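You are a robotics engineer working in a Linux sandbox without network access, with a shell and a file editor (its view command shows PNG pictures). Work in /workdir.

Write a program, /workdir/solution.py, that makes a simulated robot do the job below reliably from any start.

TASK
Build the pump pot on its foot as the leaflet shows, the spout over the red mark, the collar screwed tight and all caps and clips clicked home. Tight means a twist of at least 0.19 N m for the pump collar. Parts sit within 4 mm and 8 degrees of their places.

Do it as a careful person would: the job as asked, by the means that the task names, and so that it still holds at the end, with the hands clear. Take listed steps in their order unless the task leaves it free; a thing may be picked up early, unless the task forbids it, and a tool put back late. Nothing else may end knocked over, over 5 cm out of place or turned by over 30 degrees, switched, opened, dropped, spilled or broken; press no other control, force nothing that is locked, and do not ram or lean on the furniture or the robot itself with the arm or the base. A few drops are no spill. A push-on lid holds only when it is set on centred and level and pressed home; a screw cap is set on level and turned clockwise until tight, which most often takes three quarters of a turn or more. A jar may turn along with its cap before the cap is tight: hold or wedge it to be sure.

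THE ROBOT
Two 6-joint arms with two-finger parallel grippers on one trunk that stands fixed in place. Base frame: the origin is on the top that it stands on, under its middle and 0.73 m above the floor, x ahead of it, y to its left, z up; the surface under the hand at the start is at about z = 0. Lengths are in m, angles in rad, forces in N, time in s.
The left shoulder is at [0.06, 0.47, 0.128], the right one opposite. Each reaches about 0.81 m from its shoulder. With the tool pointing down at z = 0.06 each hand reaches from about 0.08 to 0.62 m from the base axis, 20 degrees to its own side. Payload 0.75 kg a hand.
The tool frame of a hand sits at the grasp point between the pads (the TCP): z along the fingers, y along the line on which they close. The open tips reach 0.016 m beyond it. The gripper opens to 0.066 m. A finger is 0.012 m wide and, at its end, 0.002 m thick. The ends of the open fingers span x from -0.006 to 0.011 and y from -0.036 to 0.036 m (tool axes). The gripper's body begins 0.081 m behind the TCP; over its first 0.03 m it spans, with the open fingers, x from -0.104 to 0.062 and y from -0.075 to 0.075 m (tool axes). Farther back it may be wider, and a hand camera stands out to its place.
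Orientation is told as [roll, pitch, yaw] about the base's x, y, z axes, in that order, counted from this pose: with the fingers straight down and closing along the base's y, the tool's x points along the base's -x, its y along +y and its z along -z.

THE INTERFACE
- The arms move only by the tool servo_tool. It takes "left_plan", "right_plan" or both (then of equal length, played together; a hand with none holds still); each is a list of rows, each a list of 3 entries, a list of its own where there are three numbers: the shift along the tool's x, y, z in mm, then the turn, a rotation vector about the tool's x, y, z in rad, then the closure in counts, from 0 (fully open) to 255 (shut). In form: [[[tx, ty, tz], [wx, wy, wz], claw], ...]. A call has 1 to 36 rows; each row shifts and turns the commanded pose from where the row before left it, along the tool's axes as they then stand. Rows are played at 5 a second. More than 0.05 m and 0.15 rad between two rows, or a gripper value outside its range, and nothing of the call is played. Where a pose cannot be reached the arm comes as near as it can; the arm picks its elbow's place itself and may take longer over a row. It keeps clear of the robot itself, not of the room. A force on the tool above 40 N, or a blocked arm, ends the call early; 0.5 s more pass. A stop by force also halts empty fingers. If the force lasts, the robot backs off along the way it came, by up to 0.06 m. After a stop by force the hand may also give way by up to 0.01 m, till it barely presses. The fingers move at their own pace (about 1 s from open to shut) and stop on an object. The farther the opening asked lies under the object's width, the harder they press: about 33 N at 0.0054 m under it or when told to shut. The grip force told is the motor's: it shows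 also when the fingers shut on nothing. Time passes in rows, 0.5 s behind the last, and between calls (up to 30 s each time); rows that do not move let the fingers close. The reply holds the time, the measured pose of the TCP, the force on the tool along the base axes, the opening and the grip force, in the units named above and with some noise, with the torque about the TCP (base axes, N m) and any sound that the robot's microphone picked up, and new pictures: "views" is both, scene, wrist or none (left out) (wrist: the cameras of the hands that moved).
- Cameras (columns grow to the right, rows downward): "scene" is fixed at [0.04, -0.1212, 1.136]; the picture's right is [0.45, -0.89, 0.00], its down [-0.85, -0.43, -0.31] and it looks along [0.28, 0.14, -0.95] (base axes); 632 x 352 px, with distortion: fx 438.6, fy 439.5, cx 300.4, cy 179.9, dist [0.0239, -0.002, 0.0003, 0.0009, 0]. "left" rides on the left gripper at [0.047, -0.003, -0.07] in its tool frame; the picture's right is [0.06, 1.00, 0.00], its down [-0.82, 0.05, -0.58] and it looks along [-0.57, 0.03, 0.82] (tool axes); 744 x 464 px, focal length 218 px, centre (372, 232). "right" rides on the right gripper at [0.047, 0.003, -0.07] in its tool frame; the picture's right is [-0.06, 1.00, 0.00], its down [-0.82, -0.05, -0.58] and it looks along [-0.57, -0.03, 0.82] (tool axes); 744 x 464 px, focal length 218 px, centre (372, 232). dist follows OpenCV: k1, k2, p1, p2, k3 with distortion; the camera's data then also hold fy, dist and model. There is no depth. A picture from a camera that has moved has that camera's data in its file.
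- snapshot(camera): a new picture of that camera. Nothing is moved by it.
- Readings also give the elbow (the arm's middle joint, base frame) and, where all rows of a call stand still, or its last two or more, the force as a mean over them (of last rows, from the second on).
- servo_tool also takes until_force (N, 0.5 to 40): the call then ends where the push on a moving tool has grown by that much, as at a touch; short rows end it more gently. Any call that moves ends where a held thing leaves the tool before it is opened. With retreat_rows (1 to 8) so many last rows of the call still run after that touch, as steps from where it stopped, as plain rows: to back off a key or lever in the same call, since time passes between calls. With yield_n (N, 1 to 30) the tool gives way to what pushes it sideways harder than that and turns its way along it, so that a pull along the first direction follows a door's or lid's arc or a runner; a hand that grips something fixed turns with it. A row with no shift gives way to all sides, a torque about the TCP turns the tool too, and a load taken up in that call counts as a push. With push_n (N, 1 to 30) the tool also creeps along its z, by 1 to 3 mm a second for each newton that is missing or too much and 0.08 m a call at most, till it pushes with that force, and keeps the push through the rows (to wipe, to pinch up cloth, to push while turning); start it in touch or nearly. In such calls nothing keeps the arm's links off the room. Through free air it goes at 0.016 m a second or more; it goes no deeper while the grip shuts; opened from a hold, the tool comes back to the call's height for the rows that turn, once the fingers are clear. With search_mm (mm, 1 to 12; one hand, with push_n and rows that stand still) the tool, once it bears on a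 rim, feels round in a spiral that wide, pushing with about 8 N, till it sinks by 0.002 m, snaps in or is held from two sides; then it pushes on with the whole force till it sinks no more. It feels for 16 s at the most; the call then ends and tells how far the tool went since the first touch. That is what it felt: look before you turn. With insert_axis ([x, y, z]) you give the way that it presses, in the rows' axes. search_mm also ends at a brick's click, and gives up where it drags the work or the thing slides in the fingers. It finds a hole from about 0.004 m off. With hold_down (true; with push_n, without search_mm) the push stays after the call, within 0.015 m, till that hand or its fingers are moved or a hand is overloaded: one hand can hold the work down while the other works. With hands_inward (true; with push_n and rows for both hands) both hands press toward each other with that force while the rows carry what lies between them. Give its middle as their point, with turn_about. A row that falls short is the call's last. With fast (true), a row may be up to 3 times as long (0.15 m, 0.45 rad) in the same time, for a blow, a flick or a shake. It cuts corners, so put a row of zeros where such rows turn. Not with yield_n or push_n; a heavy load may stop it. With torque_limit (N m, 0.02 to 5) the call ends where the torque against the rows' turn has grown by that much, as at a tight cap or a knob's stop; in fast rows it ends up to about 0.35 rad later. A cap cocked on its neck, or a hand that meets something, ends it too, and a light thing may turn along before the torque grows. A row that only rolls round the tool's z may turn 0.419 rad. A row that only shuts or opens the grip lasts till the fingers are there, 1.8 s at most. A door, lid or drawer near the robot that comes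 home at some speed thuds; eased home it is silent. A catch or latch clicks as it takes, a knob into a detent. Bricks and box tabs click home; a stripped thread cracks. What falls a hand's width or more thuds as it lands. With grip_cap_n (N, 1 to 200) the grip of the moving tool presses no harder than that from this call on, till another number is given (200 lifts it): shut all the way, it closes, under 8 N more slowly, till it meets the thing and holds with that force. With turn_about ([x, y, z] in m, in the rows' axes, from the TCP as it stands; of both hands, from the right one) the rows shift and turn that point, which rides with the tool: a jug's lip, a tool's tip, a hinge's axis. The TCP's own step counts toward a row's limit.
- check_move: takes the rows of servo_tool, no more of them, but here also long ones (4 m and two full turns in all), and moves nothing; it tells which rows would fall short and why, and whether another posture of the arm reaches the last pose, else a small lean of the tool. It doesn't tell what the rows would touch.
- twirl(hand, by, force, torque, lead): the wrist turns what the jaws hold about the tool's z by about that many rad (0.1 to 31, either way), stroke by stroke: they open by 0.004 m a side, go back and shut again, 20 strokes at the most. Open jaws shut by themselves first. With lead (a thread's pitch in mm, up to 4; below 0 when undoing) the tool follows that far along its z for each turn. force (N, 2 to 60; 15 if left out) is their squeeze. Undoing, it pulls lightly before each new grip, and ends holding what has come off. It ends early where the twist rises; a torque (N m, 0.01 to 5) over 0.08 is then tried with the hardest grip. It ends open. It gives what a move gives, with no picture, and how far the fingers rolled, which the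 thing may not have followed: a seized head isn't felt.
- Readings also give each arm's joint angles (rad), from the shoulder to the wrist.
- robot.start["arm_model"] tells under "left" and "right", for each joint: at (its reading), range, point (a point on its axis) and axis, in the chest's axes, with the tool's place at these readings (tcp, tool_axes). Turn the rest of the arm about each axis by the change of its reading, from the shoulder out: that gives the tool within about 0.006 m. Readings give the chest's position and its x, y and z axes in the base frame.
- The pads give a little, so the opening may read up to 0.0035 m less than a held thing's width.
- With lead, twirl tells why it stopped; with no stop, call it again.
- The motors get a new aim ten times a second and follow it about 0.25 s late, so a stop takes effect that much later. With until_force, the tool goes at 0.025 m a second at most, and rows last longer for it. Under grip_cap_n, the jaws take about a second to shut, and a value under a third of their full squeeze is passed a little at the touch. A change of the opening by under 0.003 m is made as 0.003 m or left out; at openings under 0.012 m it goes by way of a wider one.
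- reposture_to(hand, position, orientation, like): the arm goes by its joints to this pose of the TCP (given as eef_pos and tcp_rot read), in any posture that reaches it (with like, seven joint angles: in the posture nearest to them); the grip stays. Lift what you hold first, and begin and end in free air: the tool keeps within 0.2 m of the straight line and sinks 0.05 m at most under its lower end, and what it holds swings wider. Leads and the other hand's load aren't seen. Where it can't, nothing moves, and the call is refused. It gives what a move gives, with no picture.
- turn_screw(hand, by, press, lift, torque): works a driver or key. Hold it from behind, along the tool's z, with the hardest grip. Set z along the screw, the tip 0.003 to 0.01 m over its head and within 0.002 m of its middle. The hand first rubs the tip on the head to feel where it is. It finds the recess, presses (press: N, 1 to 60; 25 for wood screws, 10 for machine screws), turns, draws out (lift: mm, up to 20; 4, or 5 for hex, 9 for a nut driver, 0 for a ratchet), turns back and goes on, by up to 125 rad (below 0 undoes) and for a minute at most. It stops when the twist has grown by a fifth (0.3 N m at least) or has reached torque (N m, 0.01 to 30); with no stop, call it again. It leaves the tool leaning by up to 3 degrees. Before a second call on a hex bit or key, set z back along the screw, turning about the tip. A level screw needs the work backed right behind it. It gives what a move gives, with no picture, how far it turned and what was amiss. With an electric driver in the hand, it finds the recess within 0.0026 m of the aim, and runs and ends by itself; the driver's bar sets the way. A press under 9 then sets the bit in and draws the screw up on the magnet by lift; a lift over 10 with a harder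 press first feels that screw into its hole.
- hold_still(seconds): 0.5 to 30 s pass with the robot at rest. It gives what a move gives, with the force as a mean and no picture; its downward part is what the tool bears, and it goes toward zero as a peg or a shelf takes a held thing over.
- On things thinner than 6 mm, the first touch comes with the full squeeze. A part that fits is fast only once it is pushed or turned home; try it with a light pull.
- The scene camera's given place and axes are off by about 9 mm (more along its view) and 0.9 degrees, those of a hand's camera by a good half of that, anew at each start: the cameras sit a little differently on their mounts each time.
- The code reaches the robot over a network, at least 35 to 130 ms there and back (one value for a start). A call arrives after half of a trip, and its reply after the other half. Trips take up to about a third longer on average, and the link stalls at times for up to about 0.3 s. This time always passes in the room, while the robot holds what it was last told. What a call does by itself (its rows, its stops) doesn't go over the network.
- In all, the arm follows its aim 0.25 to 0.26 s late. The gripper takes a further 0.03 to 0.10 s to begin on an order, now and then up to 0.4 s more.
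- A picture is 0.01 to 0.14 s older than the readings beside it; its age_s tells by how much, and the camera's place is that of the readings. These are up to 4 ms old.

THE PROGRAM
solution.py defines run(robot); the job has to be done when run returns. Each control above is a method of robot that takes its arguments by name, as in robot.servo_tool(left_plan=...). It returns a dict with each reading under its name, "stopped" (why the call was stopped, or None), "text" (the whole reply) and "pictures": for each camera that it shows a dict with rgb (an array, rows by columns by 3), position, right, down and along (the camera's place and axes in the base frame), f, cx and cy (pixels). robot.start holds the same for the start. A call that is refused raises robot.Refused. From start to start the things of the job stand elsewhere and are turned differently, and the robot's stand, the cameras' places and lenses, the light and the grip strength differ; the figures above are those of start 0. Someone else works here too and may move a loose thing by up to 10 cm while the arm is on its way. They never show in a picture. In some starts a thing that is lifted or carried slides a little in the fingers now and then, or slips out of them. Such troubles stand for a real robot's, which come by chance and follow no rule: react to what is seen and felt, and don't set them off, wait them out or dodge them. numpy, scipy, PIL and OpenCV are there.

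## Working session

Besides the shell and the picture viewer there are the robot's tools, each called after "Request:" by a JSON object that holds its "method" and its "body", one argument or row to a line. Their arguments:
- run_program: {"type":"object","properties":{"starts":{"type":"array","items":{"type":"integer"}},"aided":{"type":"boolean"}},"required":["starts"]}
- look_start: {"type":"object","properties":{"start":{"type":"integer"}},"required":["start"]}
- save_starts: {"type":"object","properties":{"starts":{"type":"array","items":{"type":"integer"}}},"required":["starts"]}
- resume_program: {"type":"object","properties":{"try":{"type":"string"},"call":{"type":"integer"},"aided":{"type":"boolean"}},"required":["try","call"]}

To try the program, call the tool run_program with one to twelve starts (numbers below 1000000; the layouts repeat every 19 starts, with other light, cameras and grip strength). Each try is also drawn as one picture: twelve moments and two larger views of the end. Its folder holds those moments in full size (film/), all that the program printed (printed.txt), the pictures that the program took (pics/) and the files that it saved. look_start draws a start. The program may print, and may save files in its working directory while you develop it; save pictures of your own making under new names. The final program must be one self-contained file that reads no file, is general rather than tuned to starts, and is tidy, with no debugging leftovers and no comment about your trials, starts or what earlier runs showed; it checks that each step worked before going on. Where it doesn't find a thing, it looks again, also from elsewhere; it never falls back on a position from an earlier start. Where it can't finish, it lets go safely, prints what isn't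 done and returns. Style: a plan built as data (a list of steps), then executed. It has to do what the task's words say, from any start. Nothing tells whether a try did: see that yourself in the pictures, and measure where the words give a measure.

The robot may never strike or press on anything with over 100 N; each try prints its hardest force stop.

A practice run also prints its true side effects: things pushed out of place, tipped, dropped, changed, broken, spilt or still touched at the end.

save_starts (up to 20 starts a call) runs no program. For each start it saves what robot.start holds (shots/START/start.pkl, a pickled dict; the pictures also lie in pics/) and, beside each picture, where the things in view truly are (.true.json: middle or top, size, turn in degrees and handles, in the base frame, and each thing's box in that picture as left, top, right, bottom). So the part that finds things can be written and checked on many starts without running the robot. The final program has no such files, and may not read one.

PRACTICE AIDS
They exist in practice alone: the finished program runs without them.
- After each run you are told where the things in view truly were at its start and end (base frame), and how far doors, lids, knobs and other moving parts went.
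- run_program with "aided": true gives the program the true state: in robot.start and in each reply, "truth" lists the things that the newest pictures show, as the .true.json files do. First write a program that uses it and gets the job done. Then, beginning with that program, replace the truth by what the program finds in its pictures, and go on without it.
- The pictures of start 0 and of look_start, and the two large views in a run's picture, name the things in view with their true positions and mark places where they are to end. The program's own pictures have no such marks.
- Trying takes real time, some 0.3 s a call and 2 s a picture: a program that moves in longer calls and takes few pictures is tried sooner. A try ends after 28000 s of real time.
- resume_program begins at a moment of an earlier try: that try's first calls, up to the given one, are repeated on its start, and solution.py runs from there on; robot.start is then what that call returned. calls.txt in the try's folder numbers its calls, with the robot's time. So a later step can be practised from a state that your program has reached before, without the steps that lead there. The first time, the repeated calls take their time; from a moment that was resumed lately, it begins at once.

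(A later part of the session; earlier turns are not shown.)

```bash
cd /workdir; cat src/s6_survey.py
```

```text
# ---------------------------------------------------------------- finding things, and calibrating by them

CELL = 0.004
GRID = np.dstack(np.meshgrid(np.arange(-0.06, 0.8, CELL), np.arange(-0.74, 0.74, CELL), indexing="ij"))
TABLE = (GRID[..., 0] > 0) & (GRID[..., 0] < 0.64) & (abs(GRID[..., 1]) < 0.7)
COLOURS = {     # ranges of hue, saturation and brightness, all against the table's colour
    "yellow": ((-88, -74), (0.22, 1.8), (-1.2, 0.9)),
    "gold": ((-84, -64), (0.25, 1.8), (-1.6, 0.9)),
    "orange": ((-27, -11), (0.55, 1.5), (-1.7, 0.5)),
    "red": ((-11, 7), (0.4, 1.5), (-1.7, 0.5)),
    "blue": ((145, 168), (0.33, 1.1), (-1.3, 0.7)),
    "tan": ((-60, -40), (0.17, 0.4), (-0.8, 0.8)),
    "wood": ((-68, -48), (0.28, 0.9), (-1.2, 0.6)),
    "cream": ((-70, 25), (0.035, 0.19), (-0.8, 0.9)),
    "white": ((-999, 999), (-0.1, 0.1), (0.2, 1.3)),
    "grey": ((-999, 999), (-0.12, 0.12), (-1.2, 1.3)),
    "bright": ((-999, 999), (-0.15, 0.15), (0.08, 1.5)),
    "black": ((-999, 999), (-0.14, 0.14), (-2.4, -0.35)),
    "metal": ((-999, 999), (-0.17, 0.17), (-1.2, 1.3)),
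}
ON_TABLE = np.array([0.01, 0.01, 0.08, 0.004, 0.004, 0.0004])       # how far a thing may be off: turns and shifts
ASLANT = np.array([0.06, 0.06, 0.06, 0.003, 0.003, 0.004])
ALONG_SHELF = np.array([0.001, 0.001, 0.02, 0.0015, 0.005, 0.0003])
ON_POT = np.array([0.015, 0.015, 0.04, 0.0015, 0.0015, 0.001])
PERCHED = np.array([0.1, 0.1, 0.05, 0.002, 0.002, 0.005])
IN_HAND = np.array([0.03, 0.04, 0.02, 0.001, 0.0006, 0.001])
SLID = np.array([0.06, 0.25, 0.05, 0.003, 0.0008, 0.004])
SWINGS = [*turn(Y, np.linspace(-0.6, 0.6, 7)), *turn(X, np.linspace(-0.6, 0.6, 6))]      # of a part in the fingers
SWUNG = np.array([0.003, 0.04, 0.003, 0.0018, 0.0003, 0.0018])
ARM_ERRORS = np.r_[np.full(6, 0.03), np.full(2, 0.006), np.full(3, 0.004), np.full(3, 0.01), np.full(3, 0.005)]


def shades_of(view):
    """Hue, saturation and brightness of each pixel, against those of the table nearby."""
    if view.shades is None:
        logs = np.log((view.rgb + np.float32(10)) / (view.arm.table + 10).astype(np.float32))
        warm, cool, bright = logs[..., 0] - logs[..., 1], logs[..., 2] - logs[..., 1], logs.mean(-1)
        plain = view.free * (np.hypot(warm, cool) < 0.045) * (abs(bright) < 0.55)
        light, weight = (cv2.blur(cv2.blur(a.astype(np.float32), (75, 75)), (75, 75)) for a in (bright * plain, plain))
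        view.shades = np.dstack([np.degrees(np.arctan2(cool, warm)), np.hypot(warm, cool),
                                 bright - light / (weight + 0.03)]).astype(np.float16)
    return view.shades


def likeness(shades, colour):
    """How well each pixel has that colour, from 0 to 1."""
    low, high = np.array(COLOURS[colour], np.float32).T
    squares = ((2 * shades.astype(np.float32) - low - high) / (high - low)) ** 2
    return 1 / (1 + np.square(np.square(squares)) @ np.ones(3, np.float32))


def table_colour(views):
    spots = np.c_[RANDOM.uniform((0.1, -0.35), (0.5, 0.35), (2000, 2)), np.zeros(2000)]
    pixels = [view.project(spots) for view in views]
    return np.median(np.vstack([view.sample(view.rgb, uv)[view.sees(uv)] for view, uv in zip(views, pixels)]), 0)


def evidence(view, colour):
    """A picture that is bright where a thing of that colour may be. Metal shows by its edges and glints."""
    image = likeness(shades_of(view), colour)
    if colour == "metal":
        grey = cv2.GaussianBlur(np.log(view.rgb[..., 1] + np.float32(20)), (0, 0), 0.8)
        slope = np.hypot(*np.gradient(grey))
        image = cv2.GaussianBlur(image * np.clip(slope / 0.06 - 0.15, 0, 1), (0, 0), 1.2)
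    return image


def probes(shape, rest, colour):
    """Points on top of a shape that lies in that pose, and points just beside it."""
    above = apply(inv(rest), UP / 2)
    on = shape.edges(above, shape.radius / 10)[0] if colour == "metal" else shape.wire(shape.radius / 10)
    on = RANDOM.permutation(on[~shape.hides(above, on + 0.002 * unit(above))])
    off = RANDOM.uniform(shape.low - 0.015, shape.high + 0.015, (5000, 3))
    off = apply(rest, off[abs(shape.distance(off) - 0.012) < 0.004])
    off = off[(off[:, 2] > 0) & ~shape.hides(above * 10, apply(inv(rest), off * [1, 1, 0]))]
    return apply(rest, on[:80]), off[:80]


def score_maps(views, colour, patterns):
    """For each pattern of probes, at each cell of the grid: how much more evidence there is on them than off."""
    images = [np.dstack([evidence(view, colour) * view.free, view.free]).astype(np.float32) for view in views]
    layers = {}

    def layer(k):
        total = np.zeros(GRID.shape, np.float32)
        plane = np.array([[0, CELL, GRID[0, 0, 0]], [CELL, 0, GRID[0, 0, 1]], [0, 0, k * CELL], [0, 0, 1]])
        for view, image in zip(views, images):
            lens = np.array([[view.f, 0, view.centre[0]], [0, view.f, view.centre[1]], [0, 0, 1]])
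            H = lens @ inv(view.T)[:3] @ plane
            depth = H[2, 0] * np.arange(GRID.shape[1]) + H[2, 1] * np.arange(len(GRID))[:, None] + H[2, 2]
            weight = (depth > 0.03) / (1 + (depth / 0.4) ** 2)
            total += cv2.warpPerspective(image, H, GRID.shape[1::-1], flags=cv2.WARP_INVERSE_MAP) * weight[..., None]
        return total[..., 0] / (total[..., 1] + 0.15)

    def mean_at(points):
        total = 0
        for i, j, k in np.rint(points / CELL).astype(int):
            layers[k] = layers[k] if k in layers else layer(k)
            total = total + np.roll(layers[k], (-i, -j), (0, 1))
        return total / len(points)

    return np.array([mean_at(on) - mean_at(off) for on, off in patterns])


def best_views(views, shape, T, count=4):
    """The pictures that show most of a shape at T."""
    points = apply(T, shape.points)
    worth = [view.sees(view.project(points)).mean() ** 2 / (0.1 + norm(view.T[:3, 3] - points.mean(0))) for view in views]
    return [views[k] for k in np.argsort(worth)[::-1][:count] if worth[k] > 0.1]


def match(shape, colour, T, views, spread, frame=None, others=()):
    """Fits a shape, and tells also how much of what shows of it has the colour."""
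    found, shares = fit(shape, T, views, spread, frame, others), [np.zeros(15)]
    for view in views:
        _, uv, normals, _ = view.outline(shape, found.T, others)
        if len(uv):
            inside = uv[:, None] + normals[:, None] * np.array([[-2.5], [-1], [0.5]])
            shares.append(likeness(view.pick(shades_of(view), inside), colour).max(1))
    found.colour = np.concatenate(shares).mean()
    return found


def search(part, rests, views, region, riders):
    """The best fit of a part that lies in one of these poses on a cell of the region, under its riders."""
    spins = [turn(Z, np.arange(24 if tilt_of(rest) > 0.1 or part.spins < 3 else 1) * np.pi / 12) for rest in rests]
    poses, scores = [spun @ rest for rest, turns in zip(rests, spins) for spun in turns], 0
    for colour in (part.colour,) + part.cues:
        patterns = [probes(part.shape, rest, colour) for rest in rests]
        scores += region * score_maps(views, colour, [(apply(spun, on), apply(spun, off))
                                                      for (on, off), turns in zip(patterns, spins) for spun in turns])
    best, worth, top, play = Fit(shift()), 0, scores.max(), 0.003 + 0.08 * part.shape.radius
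    for attempt in range(30):
        if not scores.max() > 0.45 * top > 0 or attempt > 5 and best.quality > 0.45:
            break
        k, i, j = np.unravel_index(scores.argmax(), scores.shape)
        T = shift(*GRID[i, j]) @ poses[k]
        found = match(part.shape, part.colour, T, best_views(views, part.shape, T), [0.01, 0.01, 0.13, play, play, 0.0005],
                      others=[(shape, T @ at) for shape, at in riders])
        if found.quality * scores.max() ** 0.5 > worth:
            best, worth = found, found.quality * scores.max() ** 0.5
        alike = [norm(untwist(inv(poses[k]) @ other)[:3]) < 0.3 for other in poses]
        scores[np.array(alike)[:, None, None] & (norm(GRID - GRID[i, j]) < 2.5 * play)] = 0
    return best


def right_way_round(part, T, views, others=()):
    """The pose of a part that looks much the same when it is turned, or lies at a slant on something else."""
    views = best_views(views, part.shape, T, 6)
    if part.key:
        body = Shape(part.shape.profile * 1000)
        fits = [match(part.marks, part.key, T @ spun, views, [1e-4, 1e-4, 0.1, 3e-4, 3e-4, 3e-4], T, [(body, T), *others])
                for spun in turn(Z, np.arange(24) * np.pi / 12)]
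        chance = min(0.6 * max(fits, key=QUALITY).quality, 0.3)
        return max(fits, key=lambda one: (one.quality - chance) * one.count * (10 + one.T[:2, 0] @ T[:2, 0])).T
    if part.keyed:
        at = shift(*apply(T, part.shape.middle)[:2]) @ turn(Z, np.arctan2(-T[0, 1], T[1, 1]))
        fits = [match(part.shape, part.colour, at @ turn(Z, half) @ shift(*-apply(rest, part.shape.middle)[:2]) @ rest,
                      views, ON_TABLE, others=others) for rest in part.rests + part.fallen for half in (0, np.pi)]
    else:
        fits = [match(part.shape, part.colour, T, views, spread, others=others) for spread in (ON_TABLE, ASLANT)]
        fits[1].doubt = 1.14
    return max(fits, key=WORTH).T


def place_shelf(T, views):
    """The pose of the shelf, whose lip has several edges and looks alike all along; of good fits, the nearest."""
    views = best_views(views, SHELF, T, 8)
    forward = [shift(x=x) for x in np.arange(-0.024, 0.013, 0.003)]
    for moves in (forward, [shift(y=y) for y in np.arange(-0.096, 0.1, 0.008)], forward):
        fits = [match(SHELF, "wood", move @ T, views, ALONG_SHELF) for move in moves]
        best = max(fits, key=QUALITY)
        T = best.T
    return min((one.T for one in fits if one.quality >= 0.85 * best.quality), key=lambda near: near[0, 3])


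def groove_offset(view, T):
    """How far the grooves of a jacket at T lie above its middle, by a picture from the side; a list of one, or none."""
    eye, length = apply(inv(T), view.T[:3, 3]), PARTS["steel jacket"].shape.high[2]
    angles = np.arctan2(eye[1], eye[0]) + np.linspace(-0.7, 0.7, 60)[:, None]
    zs = np.arange(-0.006, length + 0.006, 0.00025)
    uv = view.project(apply(T, np.dstack(np.broadcast_arrays(0.054 * np.cos(angles), 0.054 * np.sin(angles), zs))))
    lines = np.log(view.sample(view.rgb, uv)[view.sees(uv).all(1)] + np.float32(30))
    if len(lines) < 15 or abs(eye[2] - length / 2) > 0.7 * norm(eye[:2]):
        return []
    change = norm(np.gradient(lines, axis=1)).mean(0)

    def peak(values, near, floor):
        values = values * (abs(zs - near) < 0.0045)
        return np.average(zs, weights=np.maximum(values - floor * values.max(), 1e-12))

    grooves = peak(np.convolve(change, np.ones(57), "same"), length / 2, 0.93)
    return [grooves - (peak(change, 0, 0.6) + peak(change, length, 0.6)) / 2]


def finger_sightings(arm, views):
    """Places an arm's camera by the fingers that it sees; gives where points of them show."""
    in_tool = [copy(view) for view in views]
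    for view in in_tool:
        view.T, view.own, view.free = arm.lens(), [], np.ones_like(view.free)
    view = in_tool[0]
    T = fit(fingertips(view.width), np.eye(4), in_tool, [0.015] * 3 + [0.005] * 3, arm.lens()).T
    arm.errors[11:] = untwist(inv(arm.mount) @ inv(T) @ arm.lens())
    points = np.array([(x, side * (view.width / 2 + y), z)
                       for side in (-1, 1) for x, y, z in ((0.003, 0, 0.016), (0, 0.012, -0.03))])
    return [(view, None, point, view.project(apply(T, point))) for point in points]


def rough_sightings(name, views):
    """Where a thing of a rare colour shows in each picture, while the pictures do not yet agree."""
    part = PARTS[name]
    pattern = [probes(part.shape, shift(), part.colour)]
    maps = np.array([score_maps([view], part.colour, pattern)[0] for view in views]) * TABLE
    votes = sum(cv2.dilate(cv2.blur(scores, (3, 3)), np.ones((15, 15), np.uint8)) for scores in maps)
    spot = GRID.reshape(-1, 2)[cv2.blur(votes, (15, 15)).argmax()]
    maps = (maps * (norm(GRID - spot) < 0.05)).reshape(len(views), -1)
    return [(view, name, np.r_[spot, part.shape.middle[2]],
             view.project(np.r_[GRID.reshape(-1, 2)[scores.argmax()], part.shape.middle[2]]))
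            for view, scores in zip(views, maps) if scores.max() > 0.6 * maps.max()]


def calibrate(arms, sightings, blur):
    """Finds the errors of the arms, and the places of things, that explain where the things show in the pictures.

    A sighting is (view, name, point, pixel); the point of a fingertip, which has no name, is in the tool's frame.
    """
    names = sorted({name for _, name, _, _ in sightings if name})
    groups = []
    for arm in arms:
        own = [(view.q, names.index(name) if name else -1, point, (pixel - view.centre) / view.f)
               for view, name, point, pixel in sightings if view.arm is arm]
        groups.append([np.array(column) for column in zip(*own)])

    def misses(x):
        moves = np.pad(x[34:].reshape(-1, 2), ((0, 1), (0, 1)))
        found = []
        for arm, errors, (qs, which, points, rays) in zip(arms, x[:34].reshape(2, 17), groups):
            cameras = np.where((which < 0)[:, None, None], np.eye(4), arm.tool(qs, errors)) @ arm.lens(errors)
            local = ((points + moves[which] - cameras[:, :3, 3])[:, None] @ cameras[:, :3, :3])[:, 0]
            miss = (local[:, :2] / local[:, 2:] - rays) / (blur / np.maximum(local[:, 2:], 0.15))
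            found.append((miss / (1 + (miss ** 2).sum(1, keepdims=True) / 4) ** 0.4).ravel())
        return np.concatenate(found + [x[:34] / np.tile(ARM_ERRORS, 2)])

    x = least_squares(misses, np.r_[arms[0].errors, arms[1].errors, np.zeros(2 * len(names))], x_scale=0.01,
                      max_nfev=30).x
    arms[0].errors, arms[1].errors = x[:34].reshape(2, 17)
    moves = dict(zip(names, x[34:].reshape(-1, 2)))
    return {name: point[:2] + moves[name] for _, name, point, _ in sightings if name}


SURVEY = np.array([[0.4, 0.2, 1.2, 0.5, 1.6, 1.5], [0.1, 0.0, 1.5, 0.6, 1.6, 1.4], [0.0, -0.7, 2.1, 0.4, 1.4, 2.2],
                   [1.1, 0.1, 1.5, -0.6, 1.5, 1.6], [1.2, 0.4, 1.0, 0.4, 1.8, 1.2], [1.5, 0.6, 0.8, -0.7, 1.7, -1.1],
                   [0.7, -0.1, 1.5, -0.4, 1.9, -1.7], [0.5, -0.6, 2.2, -0.6, 1.6, -1.6],
                   [0.1, -0.2, 1.7, -0.3, 1.6, -1.5]])      # postures from which an arm sees its side of the table
LANDMARKS = ("neck seal", "liner seat", "trim band", "press cap", "ball ring")
ROUND = LANDMARKS + ("pivot cap", "foot", "push plate", "bottom pan", "shoulder", "bellows", "collar")
THINGS = ROUND + ("handle holder", "glass liner", "steel jacket", "riser stand", "riser tube", "spout", "spring")
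AREA = Shape([(0, 0), (110, 0), (110, 100), (0, 100)])      # where a thing is looked for that has been moved
SURE = 0.33     # the least quality of a fit that counts as having found a thing


class Eyes:
    """Takes the pictures, and keeps the scene up to date by them."""
< truncated lines 266-306 >
...(apply(into, local), apply(into, points + unit(local - points) * 0.002))
                                 for other, into in things] + [np.zeros(len(points))], 0)
                fresh = min([norm(unit(eye - target) - unit(view.T[:3, 3] - target)) for view in taken] + [0.9])
                choices.append(((1 - hidden.mean()) * (0.2 + fresh) / norm(eye - target) - 0.15 * norm(q - arm.q), arm, q))
        for _, arm, q in sorted(choices, key=lambda choice: -choice[0])[:3]:
            with suppress(NoWay):
                scene.go(arm, q)
                return self.look(arm)
        raise NoWay("no camera gets a view of that place")

    def locate(self, name, views, spread, start=None, colour=None):
        """Measures a thing where it is thought to be, or from the given pose on."""
        scene, part = self.scene, PARTS[name]
        return match(part.shape, colour or part.colour, scene.at[name] if start is None else start, views, spread,
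                     others=scene.things([name, *scene.doubts]) + scene.in_hands())

    def locate_pot(self, name, view, known):
        """Measures a part of the pot from a known pose on; its turn only if the picture shows what tells it."""
        scene, marks = self.scene, PARTS[name].marks
        T = shift(*(known - scene.at[name])[:2, 3]) @ scene.at[name]
        telling = marks is not None and len(view.outline(marks, T, scene.things() + scene.in_hands())[0]) > 15
        found = self.locate(name, [view], ON_POT * [1, 1, 1 if telling else 0.02, 1, 1, 1], T)
        turned = yaw_of(inv(known) @ found.T) * telling
        found.T = found.T @ turn(Z, -0.5 * turned / (1 + (turned / 0.045) ** 2))     # a slight turn may be the picture's
        return found

    def tell_ends(self, name):
        """Finds out which end of the jacket is its top: the one that its grooves lie nearer to."""
        scene, shape, views, offsets = self.scene, PARTS[name].shape, [], []
        while len(views) < 6 and (len(offsets) < 2 or abs(np.sum(offsets)) < 0.0014):
            views.append(self.look_at(shape, scene.at[name], views, [name], (0, 1.5), scene.at[name][:3, 2]))
            found = self.locate(name, views[-1:], ON_TABLE)
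            if found.quality < 0.7 * SURE and not offsets:
                scene.doubts.add(name)
                raise Trouble(f"the {name} is not where it was")
            offsets += np.clip(groove_offset(views[-1].without(views[-1].own), found.T), -0.0012, 0.0012).tolist()
        log('grooves', np.array(offsets) * 1e3)  # DEV
        if np.sum(offsets) < 0:
            scene.at[name] = scene.at[name] @ end_for_end(shape.high[2] * 1000)[0]

    def tell_sides(self, name):
        """Finds out which side of the spout is up, by close pictures from low down."""
        scene, views = self.scene, []
        for _ in range(2):
            views.append(self.look_at(PARTS[name].shape, scene.at[name], views, [name], (0.5, 1.3)))
        scene.at[name] = right_way_round(PARTS[name], scene.at[name], views, scene.things([name]))

    def measure_hold(self, view):
        """Measures how the part sits in the hand, which it may have slid in; gives how well the edges match."""
        name, grasp = self.scene.held[view.arm]
        part, pad, T = PARTS[name], view.tool @ shift(*PAD), view.tool @ inv(grasp)

        def tried(spread, sunk=0.0, swing=np.eye(4)):
            found = match(part.shape, part.colour, pad @ swing @ inv(pad) @ shift(z=-sunk) @ T, [view], spread, pad,
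                          self.scene.things())
            move = untwist(inv(pad) @ found.T @ inv(T) @ pad)
            found.doubt = 1 + 0.1 * (spread is SLID) + 0.7 * norm(move[:3]) + 8 * norm(move[3:]) + 40 / (found.count + 1)
            return found

        fits = [tried(IN_HAND * [1, 0.1, 1, 0.3, 1, 0.3] if part.edgewise else IN_HAND)]
        if fits[0].match < 0.65 and not part.edgewise:
            fits.append(tried(SLID))
        if max(fits, key=WORTH).match < 0.52 and not part.edgewise:
            fits += [tried(SLID, sunk, swing) for sunk in (0, 0.007, 0.014) for swing in SWINGS]
        found = max(fits, key=WORTH)
        if found.match > 0.25:
            self.scene.held[view.arm] = name, inv(found.T) @ view.tool
        return found.match

    def watch(self, arm, on, known):
        """Has the other hand measure the held part against the pot, from the side that its own camera does not show."""
        scene, watcher = self.scene, self.scene.other(arm)
        name, grasp = scene.held[arm]
        part, T, pad = PARTS[name], arm.tool() @ inv(grasp), arm.tool() @ shift(*PAD)
        views = [self.look(watcher)] if abs(watcher.q - watcher.home)[:3].max() > 0.1 else []
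        for attempt in range(2):
            for square_to in np.cross(pad[:3, 1], UP) * [[1], [0.45]]:
                with suppress(NoWay):
                    if len(views) == attempt:
                        views.append(self.look_at(PARTS[on].shape, scene.at[on], views, [on], (0.8, 1.5), square_to))
            if len(views) <= attempt:
                break
            view, pot = views[-1], self.locate_pot(on, views[-1], known)
            onto = shift(*(scene.at[on] - pot.T)[:3, 3])
            view.T = onto @ view.T
            found = max((match(part.shape, part.colour, pad @ turn(Y, swing) @ inv(pad) @ T, [view], SWUNG, pad,
                               scene.things()) for swing in ((0, -0.1, 0.1, -0.2, 0.2) if part.edgewise else (0,))), key=QUALITY)
            if min(pot.quality / 0.8, found.quality) > SURE and found.count > 35:
                scene.held[arm] = name, inv(found.T) @ arm.tool()
                return scene.place_pot(on, onto @ pot.T)

    def measure_pot(self):
        """Measures where the pot stands and how its shoulder is turned, by close pictures from two sides."""
        scene, part, views = self.scene, PARTS["shoulder"], []
        for _ in range(2):
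            views.append(self.look_at(part.marks, scene.at["shoulder"], views, slants=(0.15, 0.8)))
        T = self.locate("shoulder", views, ON_POT * [1, 1, 1, 2, 2, 1]).T
        T = right_way_round(part, T, views, scene.things(["shoulder", "spout"]))
        scene.place_pot("shoulder", T)
        fits = [self.locate("shoulder", [view], ON_POT) for view in views]
        moves = [untwist(inv(T) @ found.T) for found in fits if found.quality > 0.7 * SURE]
        if not moves:
            scene.doubts.add("foot")
            raise Trouble("the pot is not where it was")
        scene.place_pot("shoulder", T @ twist(np.mean(moves, 0)))

    def measure_seat(self, name, goal, highest, views):
        """Measures a part that has been let go: at its goal, or caught anywhere up to that far above it."""
        part = PARTS[name]

        def tried(T, spread=PERCHED):
            found = self.locate(name, views, spread, T, "grey" if part.colour == "white" else None)    # in the shade
            found.match *= found.count / (found.count + 15) * (1 if spread is ON_POT else 0.83)
            return found

        fits = [tried(goal, ON_POT), tried(goal)]
        if fits[0].quality < 0.6:
            lean = turn(X, min(0.013 / part.shape.high[0], 0.45))
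            fits += [tried(shift(z=height) @ goal) for height in np.arange(0.008, highest + 0.006, 0.008)]
            fits += [tried(shift(z=highest - 0.01) @ goal @ spun @ lean) for spun in turn(Z, np.arange(8) * np.pi / 4)]
        found = max(fits, key=QUALITY)
        self.scene.at[name] = found.T
        return found

    def leans(self, name, view):
        """Tells whether a part that stands free in the pot leans; if it does, it no longer counts as put in."""
        scene, middle = self.scene, shift(*PARTS[name].shape.middle)
        found = max((self.locate(name, [view], ASLANT * 0.7, scene.at[name] @ middle @ spun @ turn(X, 0.1) @ inv(middle))
                     for spun in turn(Z, np.arange(6) * np.pi / 3)), key=QUALITY)
        if tilt_of(found.T) > 0.07 and found.quality > max(1.13 * self.locate(name, [view], ON_POT).quality, SURE):
            scene.at[name] = found.T
            scene.pot.remove(name)
        return name not in scene.pot

    def review(self, view, but):
        """Doubts the things on the table that ought to show well in a picture and do not."""
        scene = self.scene
        for name in set(THINGS) - {but, *scene.pot} - scene.doubts & set(scene.at):
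            shape, T = PARTS[name].shape, scene.at[name]
            if norm(T[:3, 3] - view.T[:3, 3]) < 0.5 and view.sees(view.project(apply(T, shape.points))).mean() > 0.5:
                found = self.locate(name, [view], ON_TABLE)
                if found.count > 50 and found.quality < 0.85 * SURE:
                    scene.doubts.add(name)

    def find(self, name, views, region, rests=None, along=()):
        """Searches a region for a thing and those that go along with it, in the pictures less what else is known."""
        scene, part = self.scene, PARTS[name]
        others = scene.things([name, *along, *scene.doubts])
        known = [thing for thing in scene.fixtures() if thing[0] not in (ROOM, UNSEEN)] + others
        riders = [(PARTS[one].shape, inv(scene.at[name]) @ scene.at[one]) for one in along if one != name]
        cells = np.c_[GRID[region], np.full(region.sum(), 0.01)]
        region = region.copy()
        region[region] = np.min([shape.distance(apply(inv(T), cells))
                                 for shape, T in scene.fixtures() if shape is not UNSEEN], 0) > 0.01
        found = search(part, rests or part.rests, [view.without(known + view.own) for view in views], region, riders)
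        if found.quality > SURE and (part.keyed or tilt_of(found.T) > 0.1):
            found.T = right_way_round(part, found.T, views, others)
        return found

    def calibrate_by(self, sightings, blurs, views):
        for blur in blurs:
            places = calibrate(self.scene.arms, sightings, blur)
        for view in views:
            view.orient()
        for name, place in places.items():
            self.scene.at[name] = pose(turn(Z, yaw_of(self.scene.at.get(name, shift())))[:3, :3], np.r_[place, 0])

    def sightings(self, names, views, play):
        """Where each of these upright things shows in each picture."""
        found = []
        for name in names:
            shape, T = PARTS[name].shape, self.scene.at[name]
            for view in best_views(views, shape, T, 12):
                seen = self.locate(name, [view], [1e-3] * 3 + [play] * 3)
                if seen.match > 0.4 and seen.colour > 0.4 and norm(view.T[:3, 3] - T[:3, 3]) < 0.55:
                    found.append((view, name, apply(T, np.r_[0, 0, shape.middle[2]]),
                                  view.project(apply(seen.T, np.r_[0, 0, shape.middle[2]]))))
        return found

    def survey(self, views):
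        """Calibrates the arms by the pictures and finds the things in them."""
        scene, fingers = self.scene, []
        for arm in scene.arms:
            own = [view for view in views if view.arm is arm]
            fingers += finger_sightings(arm, own[:6])
            for view in own:
                view.orient()
            arm.table = table_colour(own)
        bare = [view.without(view.own) for view in views]
        self.calibrate_by(fingers + sum((rough_sightings(name, bare) for name in LANDMARKS), []), (0.01, 0.003), views)
        for play in (0.006, 0.002):
            self.calibrate_by(fingers + self.sightings(LANDMARKS, views, play), (play / 2, play / 4), views)
        shelf = self.find("shelf", views, TABLE & (GRID[..., 0] > 0.45) & (abs(GRID[..., 1]) < 0.3))
        if shelf.quality < 0.12:
            raise Trouble("the shelf with the leaflet is not to be seen")
        scene.at["shelf"] = T = place_shelf(shelf.T, views)
        scene.room = [(ROOM, T), (LEAFLET, T)]
        for name in THINGS:
            found = self.find(name, views, TABLE)
            self.note(name, found.T)
            if found.quality < SURE:
                scene.doubts.add(name)
            if name == ROUND[-1]:
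                sightings = self.sightings([one for one in ROUND if one not in scene.doubts], views, 0.002)
                self.calibrate_by(fingers + sightings, (0.001, 0.0005), views)

    def note(self, name, T):
        self.scene.at[name] = T
        self.scene.doubts.discard(name)
        if name == "handle holder" and "handle" not in self.scene.pot:
            self.note("handle", T @ shift(z=0.007))

    def check_top(self, views):
        """Counts the part that was put on last as loose again if it is gone from its place and lies on the table."""
        scene, name = self.scene, self.scene.pot[-1]
        T = scene.at[name]
        found = self.measure_seat(name, T, 0.0, views)
        if name != "foot" and found.count > 60 and found.quality < 0.5 * SURE:
            scene.doubts.add(scene.pot.pop())
            with suppress(NoWay):
                if self.find_again(name):
                    return
            scene.doubts.discard(name)
        scene.add_to_pot(name, T)

    def find_again(self, name):
        """Looks for a thing round where it was, then over the whole table; tells whether it is found."""
        scene, views = self.scene, []
        if name not in scene.doubts:
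            return True
        for arm in scene.held:
            scene.park(arm)
        if name in scene.pot:       # the pot is known by its widest part
            marker = [one for one in ("foot", "bottom pan", "trim band") if one in scene.pot][-1]
            along, rests = scene.pot, [shift(z=scene.at[marker][2, 3])]
        elif name == "handle" and norm((scene.at[name] - scene.at["handle holder"])[:3, 3]) < 0.015:
            marker, along, rests = "handle holder", [name], None
        else:
            marker, along, rests = name, [], PARTS[name].rests + PARTS[name].fallen
        last = scene.at[marker]
        for reach in (0.14, np.inf):
            if reach < 1:
                for _ in range(3):
                    views.append(self.look_at(AREA, shift(*last[:2, 3]), views, along, (0, 0.6)))
            else:
                views += self.look_round([arm for arm in scene.arms if arm not in scene.held], 0.15)
            found = self.locate(marker, views[:3], ON_TABLE)
            if found.quality < 1.4 * SURE:
                found = self.find(marker, views, TABLE & (norm(GRID - last[:2, 3]) < reach), rests, along)
            if found.quality > SURE:
                break
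        else:
            return False
        scene.doubts.discard(name)
        if name in scene.pot:
            scene.move_pot(shift(*(found.T - last)[:2, 3]))
            if norm((found.T - last)[:2, 3]) > 0.005:
                scene.at["foot"] = right_way_round(PARTS["foot"], scene.at["foot"], views, scene.things(["foot"]))
            if "shoulder" in scene.pot:
                self.measure_pot()
            self.check_top(views[:3])
        else:
            self.note(marker, found.T)
        return True
```

```bash
cd /workdir; sed -n 264,308p src/s6_survey.py; sed -n 295,304p src/s7_job.py; cat src/dbg.py m1.py; cat src/s2_parts.py
```

```text
class Eyes:
    """Takes the pictures, and keeps the scene up to date by them."""

    def __init__(self, scene):
        self.scene = scene

    def look(self, arm):
        picture = arm.play([arm.aim], views="wrist")["pictures"][arm.side]
        other = self.scene.other(arm)
        balls = [np.column_stack(one.balls(one.q, hand_balls(one.width))) for one in (arm, other)]
        return View(picture, arm, np.vstack([balls[0][:4], balls[1]]) + [0, 0, 0, 0.003])

    def look_round(self, arms, stray=0.0):
        views = []
        for arm in arms:
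            self.scene.park(self.scene.other(arm))
            for q in SURVEY + RANDOM.uniform(-stray, stray, SURVEY.shape):
                if self.scene.clearance(arm, q[None], self.scene.load(arm)) > 0.01:
                    self.scene.go(arm, q)
                    views.append(self.look(arm))
            self.scene.park(arm)
            views.append(self.look(arm))
        return views

    def look_at(self, shape, T, taken=(), but=(), slants=(0, 1.1), square_to=UP * 0):
        """A close picture of a shape at T, from another side than those taken already.

        The slants are the least and the most angle from straight above; it may be asked to look square to an axis.
        """
        scene, target, choices = self.scene, apply(T, shape.middle), []
        things = [(other, inv(at) @ T) for other, at in scene.things(but) + scene.room[1:]
                  if norm(apply(at, other.middle) - target) < other.radius + 0.12]
        heading, slant, roll = RANDOM.uniform((0, slants[0], 0), (2 * np.pi, slants[1], 2 * np.pi), (3000, 3)).T
        tools = shift(*target) @ turn(Z, heading) @ turn(Y, np.pi - slant) @ turn(Z, roll)
        tools = np.array([tool @ shift(0.03, 0, -shape.radius - RANDOM.uniform(0.06, 0.2)) for tool in tools])
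        for arm in [arm for arm in scene.arms if arm not in scene.held]:
            qs = arm.joints(tools[abs(unit((tools @ arm.lens())[:, :3, 3] - target) @ square_to) < 0.3][:600])
            qs = qs[(qs[:, 4] > 0.4) & (qs[:, 2] > 0.6)]
            for q in qs[scene.clearance(arm, qs, scene.load(arm)) > 0.029][:40] if len(qs) else []:
                eye = (arm.tool(q) @ arm.lens())[:3, 3]
                local = apply(inv(T), eye)
                points = shape.edges(local, shape.radius / 4)[0]
                hidden = np.any([other.hides(apply(into, local), apply(into, points + unit(local - points) * 0.002))
                                 for other, into in things] + [np.zeros(len(points))], 0)
                fresh = min([norm(unit(eye - target) - unit(view.T[:3, 3] - target)) for view in taken] + [0.9])
                if self.peck(arm, step, goal(offset)):
                    return
                stop = (inv(goal()) @ arm.tool() @ inv(scene.held[arm][1]))[:3, 3]
                guesses.missed(offset)
                guesses.missed(stop[:2])
                doubtful = count % 3 == 0 or abs(stop[2] - entry) > 0.004
                if count and stop[2] > entry + 0.004:
                    break
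        arm.glide(tool(entry + HOVER), 0.3)
        scene.park(scene.other(arm))


# ======== development harness
import pickle, os, time, sys, traceback
np.set_printoptions(precision=1,suppress=True,linewidth=200)
NAMES={'turntable foot':'foot','wide glass liner':'glass liner','pump bellows':'bellows','pump spring':'spring','pot shoulder':'shoulder','pouring spout':'spout','pump collar':'collar','carrying handle':'handle','handle rest':'handle holder','tube stand':'riser stand'}
class Spy:
    def __init__(s,r,n=0): LOGF[0]=open('log.txt','w');s.r=r;s.start=r.start;s.Refused=r.Refused;s.n=n;s.clock=r.start.get('clock',0);s.truth={};s.seen=set();s.note(r.start)
    def note(s,d):
        if d.get('truth'): s.seen=set()
        for t in d.get('truth') or []:
            o=s.truth.get(NAMES.get(t['name'],t['name']))
            if o and SPY[0] and norm(np.array(o['centre'])-t['centre'])>.012 and (max(o['centre'][2],t['centre'][2])<.03 or t['name'] in('wide glass liner','pot shoulder','carrying handle','tube stand','steel jacket') and t['centre'][2]<.075) and abs(o['centre'][2]-t['centre'][2])<.003: log('MOVED',t['name'],o['centre'],t['centre'])
            s.truth[NAMES.get(t['name'],t['name'])]=t;s.seen.add(NAMES.get(t['name'],t['name']))
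    def __getattr__(s,k):
        def f(**kw):
            assert s.clock<LIMIT[0],'dev time limit';assert not os.path.exists('/workdir/STOP'),'dev stop';d=getattr(s.r,k)(**kw);s.n+=1;s.clock=d.get('clock',s.clock);s.note(d)
            for l in d['text'].split('\n'):
                if not l.startswith(('left_','right_','chest','clock','left joints','right joints','taken','stops so','every row')) and l.strip(): log('  >>',l[:200])
            return d
        return f
LIMIT=[2900];SPY=[None];LOGF=[None]
def log(*a): _print('[%d %.0f]'%(SPY[0].n,SPY[0].clock) if SPY[0] else '',*a,flush=True,file=LOGF[0] or sys.stdout)
_print=print
def print(*a,**k):
    _print(*a,**k)
    if SPY[0]: log('!!',*a)
def dmm(T): x=untwist(T);return '%s° %smm'%(np.degrees(x[:3]),x[3:]*1e3)
def nameof(shape): return next((n for n,p in PARTS.items() if p.shape is shape),'?')
def overlay(v,shape,Ts,others=(),n=300,half=None):
    P=apply(Ts[-1],shape.middle);a=P-v.T[:3,3];D=norm(a);a=a/D;r=unit(np.cross(v.T[:3,1],a));d=np.cross(a,r);half=half or min(shape.radius*1.25+.008,D*1.3)
    uu,vv=np.meshgrid(*[np.linspace(-half,half,n)]*2);m=v.project(P+uu[...,None]*r+vv[...,None]*d).astype('f')
    im=np.ascontiguousarray((255*(cv2.remap(v.rgb,m[...,0],m[...,1],cv2.INTER_CUBIC)[...,::-1]/255.)**.65).astype('uint8'))
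    for T,c in zip(Ts[::-1],((0,255,0),(255,0,255))):
        Xp=v.outline(shape,T,others,max(3,half/D*v.f/14))[0]-v.T[:3,3]
        for w in (np.c_[Xp@r,Xp@d]/(Xp@a)[:,None]*D/half+1)/2*(n-1): cv2.circle(im,tuple((np.clip(w,-99,999)*16).astype(int).tolist()),13,c,-1,cv2.LINE_AA,4)
    return im
def vsave(v):
    if not hasattr(v,'tag'):
        v.tag='%04d'%SPY[0].n+'_%d_%d'%(FITS[0],id(v)%9973);cv2.imwrite('fits/v%s.png'%v.tag,v.rgb)
    return dict(tag=v.tag,f=v.f,centre=v.centre,side=v.arm.side,q=v.q,width=v.width,balls=v.balls,errors=v.arm.errors,mount=v.arm.mount,table=v.arm.table)
_match=match;FITS=[0];QUIET=[0]
def match(shape,colour,T,views,spread,frame=None,others=()):
    r=_match(shape,colour,T,views,spread,frame,others)
    if QUIET[0] or not SPY[0]: return r
    n=nameof(shape);t=SPY[0].truth.get(n) if n in SPY[0].seen else None;FITS[0]+=1;tag='%04d_%03d_%s'%(SPY[0].n,FITS[0],n.replace(' ',''))
    F=pose(position=apply(T,shape.middle)) if frame is None else frame;who=[f.name for f in traceback.extract_stack() if f.name in('approach','take','sight','check_home','put_down','align','bring_fingers')][-1:]
    log('fit',*who,n,'hand' if frame is not None else '','m%.2f c%.2f n%d'%(r.match,r.colour,r.count),'moved',dmm(inv(F)@r.T@inv(T)@F),'mid',apply(r.T,shape.middle)*1e3,'tilt %.1f'%np.degrees(tilt_of(r.T)),*(['true',np.array(t['centre'])*1e3,t['tilt'],t['yaw']] if t else []))
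    os.makedirs('fits',exist_ok=True)
    for k,v in enumerate(views[-1:]):
        im=overlay(v,shape,[r.T],others);cv2.putText(im,tag+' %.2f'%r.quality,(2,12),0,.42,(0,0,255));cv2.imwrite('fits/%s.jpg'%tag,im)
    pickle.dump((n,T,[vsave(v) for v in views],spread,frame,[(nameof(s),a) for s,a in others],r.T,t),open('fits/%s.pkl'%tag,'wb'))
    return r
def hush(cls,name):
    f=getattr(cls,name)
    def g(*a,**k):
        QUIET[0]+=1
        try: return f(*a,**k)
        finally: QUIET[0]-=1
    setattr(cls,name,g)
hush(Eyes,'survey');hush(Eyes,'review');hush(Eyes,'find_again')
def trace(cls,name,show=lambda *a,**k:''):
    f=getattr(cls,name)
    def g(*a,**k):
        r=f(*a,**k)
        if SPY[0]: log(name,show(r,*a,**k))
        return r
    setattr(cls,name,g)
trace(Scene,'next_move',lambda r,s,n,*a,**k:'%s %s w%.0f cost %.1f pitch %.0f stop %s'%(n,r[0].arm.side,r[0].width*1e3,r[0].cost,np.degrees(np.pi-tilt_of(r[0].grasp)),None if r[1] is None else r[1][:2,3]*1e3))
trace(Eyes,'find',lambda r,s,n,*a,**k:'%s m%.2f c%.2f %s tilt %.0f %s'%(n,r.match,r.colour,apply(r.T,PARTS[n].shape.middle)*1e3,np.degrees(tilt_of(r.T)),SPY[0].truth.get(n,{}).get('centre','')))
trace(Eyes,'review',lambda r,s,*a:s.scene.doubts or '')
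trace(Arm,'jaws',lambda r,s,*a,**k:'%s %.1f'%(s.side,s.width*1e3))
trace(Arm,'settle',lambda r,s,T,point=PAD,*a,**k:str((apply(s.tool(),point)-apply(T,point))*1e3)+' %.1f°'%np.degrees(norm(untwist(inv(T)@s.tool())[:3])))
_play=Arm.play;WATCH=[None]
def play(s,aims,*a,**k):
    r=_play(s,aims,*a,**k)
    if WATCH[0]: G,g=WATCH[0];log('   at',(apply(s.tool(),g)-apply(G,g))*1e3,'%.1f°'%np.degrees(norm(untwist(inv(G)@s.tool())[:3])),'F',s.force,'w%.1f'%(s.width*1e3))
    return r
Arm.play=play
_lower=Job.lower
def lower(s,arm,T,point,force,*a,**k):
    WATCH[0]=(T,point)
    try: r=_lower(s,arm,T,point,force,*a,**k)
    finally: WATCH[0]=None
    log('lower',force,(apply(arm.tool(),point)-apply(T,point))*1e3,'F',arm.force);return r
Job.lower=lower
_check=Job.check_home
def check_home(s,step,arm):
    try: _check(s,step,arm)
    except Trouble as e:
        t=SPY[0].truth.get(step.part);G=s.place_of(step);m=apply(G,PARTS[step.part].shape.middle)
        if t and abs(t['centre'][2]-m[2])<.004 and norm(np.array(t['centre'])-m)<.015:
            print('FALSE ALARM',e)
        raise
Job.check_home=check_home
def save(job,tag):
    sc=job.scene;S=dict(n=SPY[0].n,at=sc.at,pot=sc.pot,doubts=sc.doubts,held={a.side:v for a,v in sc.held.items()},arms=[{k:v for k,v in a.__dict__.items() if k!='robot'} for a in sc.arms])
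    pickle.dump(S,open('ck_%s.pkl'%tag,'wb'));log('== checkpoint',tag,*(['TRUE',*[np.array(SPY[0].truth[n]['centre'])*1e3 for n in sc.pot[-1:] if n in SPY[0].truth]]))
def restore(robot,path):
    S=pickle.load(open(path,'rb'));SPY[0]=Spy(robot,S['n']);job=Job.__new__(Job);arms=[]
    for d in S['arms']: a=Arm.__new__(Arm);a.__dict__.update(d);a.robot=SPY[0];arms.append(a)
    sc=job.scene=Scene(arms);job.eyes=Eyes(sc);job.failures=0;sc.at,sc.pot,sc.doubts=S['at'],S['pot'],S['doubts'];sc.room=[(ROOM,sc.at['shelf']),(LEAFLET,sc.at['shelf'])]
    sc.held={a:S['held'][a.side] for a in arms if a.side in S['held']};return job
def devrun(robot,ck=None,first=0,last=99):
    if ck: job=restore(robot,ck)
    else: SPY[0]=Spy(robot);job=Job(SPY[0])
    try:
        for k,step in list(enumerate(PLAN))[first:last+1]:
            log('=====',k,step.action,step.part)
            if not job.carry_out(step): print('GAVE UP',k,step.action,step.part);break
            save(job,k)
        else: print('BUILT','owed',job.clicks_owed(PLAN[-1]))
        job.finish()
    except Exception: log(traceback.format_exc());raise


def run(robot):
    devrun(robot)


# ---------------------------------------------------------------- the parts

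PAD = np.array([0.003, 0.0, 0.012])     # the point of the tool, just behind the fingertips, that a pinch is made at
FULL_OPEN = 0.0659
FINGER_ENDS = np.array([(-2.1, 0, 16), (8.3, 0, 16), (-5.7, 0, 4), (10.7, 0, 4)]) / 1000       # their corners


@dataclass
class Part:
    """A thing on the table. It stands on z = 0 of its own frame as it will stand in the pot."""
    shape: Shape
    colour: str
    pinches: tuple = ()     # (pose in the part with y along the closing line, width, pitches about that line)
    spins: int = 24         # in how many directions about its z it can be pinched
    keyed: bool = False     # whether its turn about z matters in the pot
    squeeze: float = 200    # the most force that it is held with; little for what is soft
    rests: tuple = (np.eye(4),)     # the poses in which it can lie on the table
    fallen: tuple = ()      # those in which it may lie besides, after a fall
    cues: tuple = ()        # what it is looked for by, besides its colour
    alike: tuple = ()       # other poses that it can be taken in: end for end, or leant over by the closing fingers
    rise: float = 0.012     # how far it is lifted straight up
    weak_pinches: tuple = ()        # those that only do to move it to a better place
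    tippy: bool = False     # whether it is stood on the table only as a last resort
    key: str = ""           # the colour of its blocks, if only they show how it is turned
    grooved: bool = False   # whether only its grooves tell which end is its top
    edgewise: bool = False  # whether the hand that holds it sees it edge on, and cannot tell how it swings

    def __post_init__(self):
        spun = turn(Z, np.arange(self.spins) * 2 * np.pi / self.spins)
        kinds = [(at, width, pitch) for at, width, pitches in [*self.pinches, *self.weak_pinches]
                 for pitch in np.radians(pitches)]
        self.grasps = np.array([spun @ at @ turn(Y, np.pi + pitch) @ shift(*-PAD) for at, _, pitch in kinds])
        self.widths = np.array([width for _, width, _ in kinds])
        self.slants = np.array([pitch for _, _, pitch in kinds])
        self.marks = Shape(blocks=[block * 1000 for block in self.shape.blocks]) if self.key else None
        self.weak = np.where(np.arange(len(kinds)) < sum(len(pinch[2]) for pinch in self.pinches), 0, np.inf)[:, None]


def across(z, diameter, most=45):
    return [(shift(z=z / 1000), diameter / 1000, range(-most, most + 1, 15))]


def by_wall(z, radius, pitches=(-30, -15, 0, 15, 30)):
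    return [(shift(0, side * radius / 1000, z / 1000), 0.003, pitches) for side in (-1, 1)]


def spout_sides(y, z):
    """Pinches across the spout; the steeper ones lie higher, so that no corner of a fingertip comes lower."""
    return [(shift(0, y / 1000, (z + 0.035 * abs(pitch)) / 1000) @ turn(Z, side * np.pi / 2), 0.0134, [pitch])
            for side in (-1, 1) for pitch in (-45, -30, -18, -12, -6, 0, 6, 12, 18, 30, 45)]


def hoop(inner, outer, height):
    return [(inner, 0), (outer - 0.7, 0), (outer, 0.9), (outer, height - 1), (outer - 0.8, height), (inner, height)]


def lying(height, lean, along):
    """The pose of a part whose z leans by so many degrees, with the point so far along it at that height."""
    return shift(z=height / 1000) @ turn(Y, np.radians(lean)) @ shift(z=-along / 1000)


def end_for_end(height):
    return (shift(z=height / 1000) @ turn(X, np.pi),)


def mirrored(*blocks):
    return [[(side * x, y, z) for x, y, z in block] for block in blocks for side in (-1, 1)]


FOOT = Shape([(0, 0), (60, 0), (60, 6.5), (59.2, 7.6), (12, 7.6), (12, 13), (10.5, 14.5), (4.9, 14.5), (4.9, 29.7),
              (3.5, 31.5), (0, 31.5)], [[(x, y, z) for x, y in ((-11, -58), (11, -58), (0, -72)) for z in (0, 8)]])
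PAN = Shape([(5.5, 0), (57.3, 0), (58, 1), (58, 27), (57.3, 28), (56, 28), (54.7, 26.5), (54.7, 4), (5.5, 4)])
LINER = Shape([(0, 0), (20.9, 0), (32.6, 8.4), (40.9, 17.6), (43.8, 29.4), (43.8, 86), (40.9, 98.6), (33.8, 108.6),
               (21, 113.4), (21, 133.7), (17.1, 133.7), (17.1, 108.6), (0, 108.6)])
SHOULDER = Shape([(55, 0), (58, 0), (58, 19.3), (56.4, 22.5), (28.2, 22.5), (28.2, 82.2), (25.9, 82.2), (25.9, 22.5),
                  (21.2, 22.5), (21.2, 19.5), (55, 19.5)],
                 mirrored(box(7.8, 10.7, -52.4, -31.1, 22.5, 31.2), box(35.7, 39, -10.5, 10.5, 22.5, 34.8),
                          box(49.1, 52.4, -10.5, 10.5, 22.5, 34.8), box(39, 49.1, 7.8, 10.5, 22.5, 34.8),
                          box(39, 49.1, -10.5, -7.8, 22.5, 34.8)))
RISER = Shape([(0, 0), (4, 0), (4, 104.7), (12.7, 104.7), (16, 108.1), (16, 119.1), (23.3, 119.1), (23.3, 132.2),
               (22.4, 133), (0, 133)])
SPOUT = Shape(blocks=[prism([(26.7, 0), (26.7, 18.5), (-12, 18.5), (-26.7, 7.1), (-26.7, 0)], 6.7)])
BELLOWS = Shape([(11.9, 0), (23, 0), (24.5, 1.5), (24.5, 25.5), (23.6, 27.7), (13.4, 27.7), (11.9, 26)])
SPRING = Shape([(8.3, 0.7), (9.1, 0.7), (10.3, 1.9), (10.3, 25.1), (9.1, 26.3), (8.3, 26.3)])
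PLATE = Shape([(0, 0), (24.7, 0), (24.7, 3.7), (15, 3.7), (15, 26.1), (13.5, 27.7), (0, 27.7)])
COLLAR = Shape([(29, 0), (31.9, 0), (31.9, 8.7), (27.9, 11.2), (27.9, 21.3), (15.6, 21.3), (15.6, 19), (26, 19),
                (29, 9)])
PRESS_CAP = Shape([(0, 0), (20.9, 0), (20.9, 11.4), (18.4, 13.7), (0, 13.7)])
HANDLE = Shape(blocks=mirrored(box(39.4, 48.9, -6.1, 6.1, 0, 115.6))
               + [prism([(-6.1, 115.6), (6.1, 115.6), (6.1, 126), (4.1, 128), (-4.1, 128), (-6.1, 126)], 48.9)])
HOLDER = Shape(blocks=[box(-57.9, 57.9, -19.8, 19.8, 0, 7)]
               + mirrored(box(30.3, 57.9, 8.3, 17.7, 7, 33), box(30.3, 57.9, -17.7, -8.3, 7, 33)))
STAND = Shape([(0, 0), (35.6, 0), (35.6, 7.5), (34.6, 8.5), (11, 8.5), (11, 68.3), (10, 69.3), (6.6, 69.3),
               (4.6, 67.3), (4.6, 8.5), (0, 8.5)])

SHELF = Shape(blocks=[box(0, 12, -224, 224, 124, 136), box(24, 90, -218, -206, 0, 124), box(24, 90, 206, 218, 0, 124)])

JACKET_PINCHES = [(shift(-way * aside, side * 0.0527, z), 0.003, [way * pitch]) for way in (-1, 1) for side in (-1, 1)
                  for aside, z, pitch in ((0.004, 0.122, 38), (0.007, 0.126, 47), (0.008, 0.1285, 55))]
JACKET_PINCHES += [(end_for_end(130)[0] @ at, *rest) for at, *rest in JACKET_PINCHES + by_wall(116, 52.7)]
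RISER_PINCHES = [(shift(z=z), 0.008, (-135, -120, -105, -90, -75, -60, -45, 45, 60, 75, 90, 105, 120, 135)) for z in (0.09, 0.055)]
SPOUT_PINCHES = [(turn(Z, half) @ shift(0.0038 * np.sin(np.radians(pitch)), 0, 0.0048 + 0.0038 * np.cos(np.radians(pitch))),
                   0.0534, [pitch]) for half in (0, np.pi) for slant in (30, 38, 45, 52, 60, 120, 128, 135, 142, 150)
                 for pitch in (-slant, slant)]
SPOUT_PINCHES += [(shift(0, 0.004, 0.0092) @ turn(Y, side * np.pi / 2) @ turn(Z, half * np.pi / 2) @ shift(z=0.002), 0.0185,
                   (-60, -52, -45, -38, -30, -15, 0, 15, 30, 38, 45, 52, 60)) for side in (-1, 1) for half in (-1, 1)]
SPOUT_PINCHES += spout_sides(-4, 11.5)

PARTS = {
    "foot": Part(FOOT, "black", keyed=True, key="red"),
    "ball ring": Part(Shape(hoop(12.6, 28, 8)), "yellow", across(6.5, 56, 30)),
    "bottom pan": Part(PAN, "cream", by_wall(14, 56.1)),
    "pivot cap": Part(Shape(hoop(0, 9, 16)), "gold", across(9, 18, 90), fallen=(lying(9, 90, 8),)),
    "liner seat": Part(Shape([(9.7, 0), (29, 0), (29, 22.8), (9.7, 17.8)]), "orange", across(14, 58), squeeze=9),
    "glass liner": Part(LINER, "metal", across(121, 42, 90), fallen=(lying(43.8, 90, 60),)),
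    "steel jacket": Part(Shape([(51.3, 0), (54, 0), (54, 130), (51.3, 130)]), "metal", by_wall(116, 52.7),
                         rests=(np.eye(4), lying(54, 90, 65)), grooved=True, cues=("bright",),
                         weak_pinches=JACKET_PINCHES),
    "trim band": Part(Shape(hoop(55, 58.3, 16)), "red", by_wall(14.5, 56.6, (-15, 0, 15))),
    "neck seal": Part(Shape(hoop(22.4, 27.8, 8)), "blue", by_wall(9, 25.1, (-15, -7, 0, 7, 15)),
                      weak_pinches=by_wall(8, 25.1, (-30, 30))),
    "shoulder": Part(SHOULDER, "cream", across(66, 56.4), keyed=True, key="cream"),
    "riser tube": Part(RISER, "black", across(127, 46.6, 90), weak_pinches=RISER_PINCHES, rests=(lying(13.6, 80.8, 67),), cues=("metal",)),
    "spout": Part(SPOUT, "black", spout_sides(7, 17), weak_pinches=SPOUT_PINCHES, spins=1, keyed=True,
                  rests=(np.eye(4), lying(6.7, 90, 9), lying(6.7, -90, 9)), fallen=(lying(9.25, 180, 9.25),)),
    "bellows": Part(BELLOWS, "white", across(23, 49, 90), squeeze=12, fallen=(lying(24.5, 90, 14),)),
    "spring": Part(SPRING, "metal", across(21, 21.4, 90), fallen=(lying(10.7, 90, 13.5),), alike=end_for_end(27)),
    "push plate": Part(PLATE, "tan", across(20, 30)),
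    "collar": Part(COLLAR, "black", across(16.5, 60, 30)),
    "press cap": Part(PRESS_CAP, "red", across(7.5, 41.8)),
    "handle": Part(HANDLE, "black", [(shift(z=0.123), 0.0122, range(-60, -14, 5))], spins=2, rise=0.034, tippy=True,
                   edgewise=True, alike=tuple(shift(z=0.013) @ turn(X, lean) @ shift(z=-0.013) for lean in (-0.11, 0.11))),
    "handle holder": Part(HOLDER, "wood", spins=2),
    "shelf": Part(SHELF, "wood"),
    "riser stand": Part(STAND, "metal"),
    "tower": Part(SHOULDER, "cream", [(shift(z=0.055), 0.0564, (-90, -80, -70, 70, 80, 90))]),
}
```

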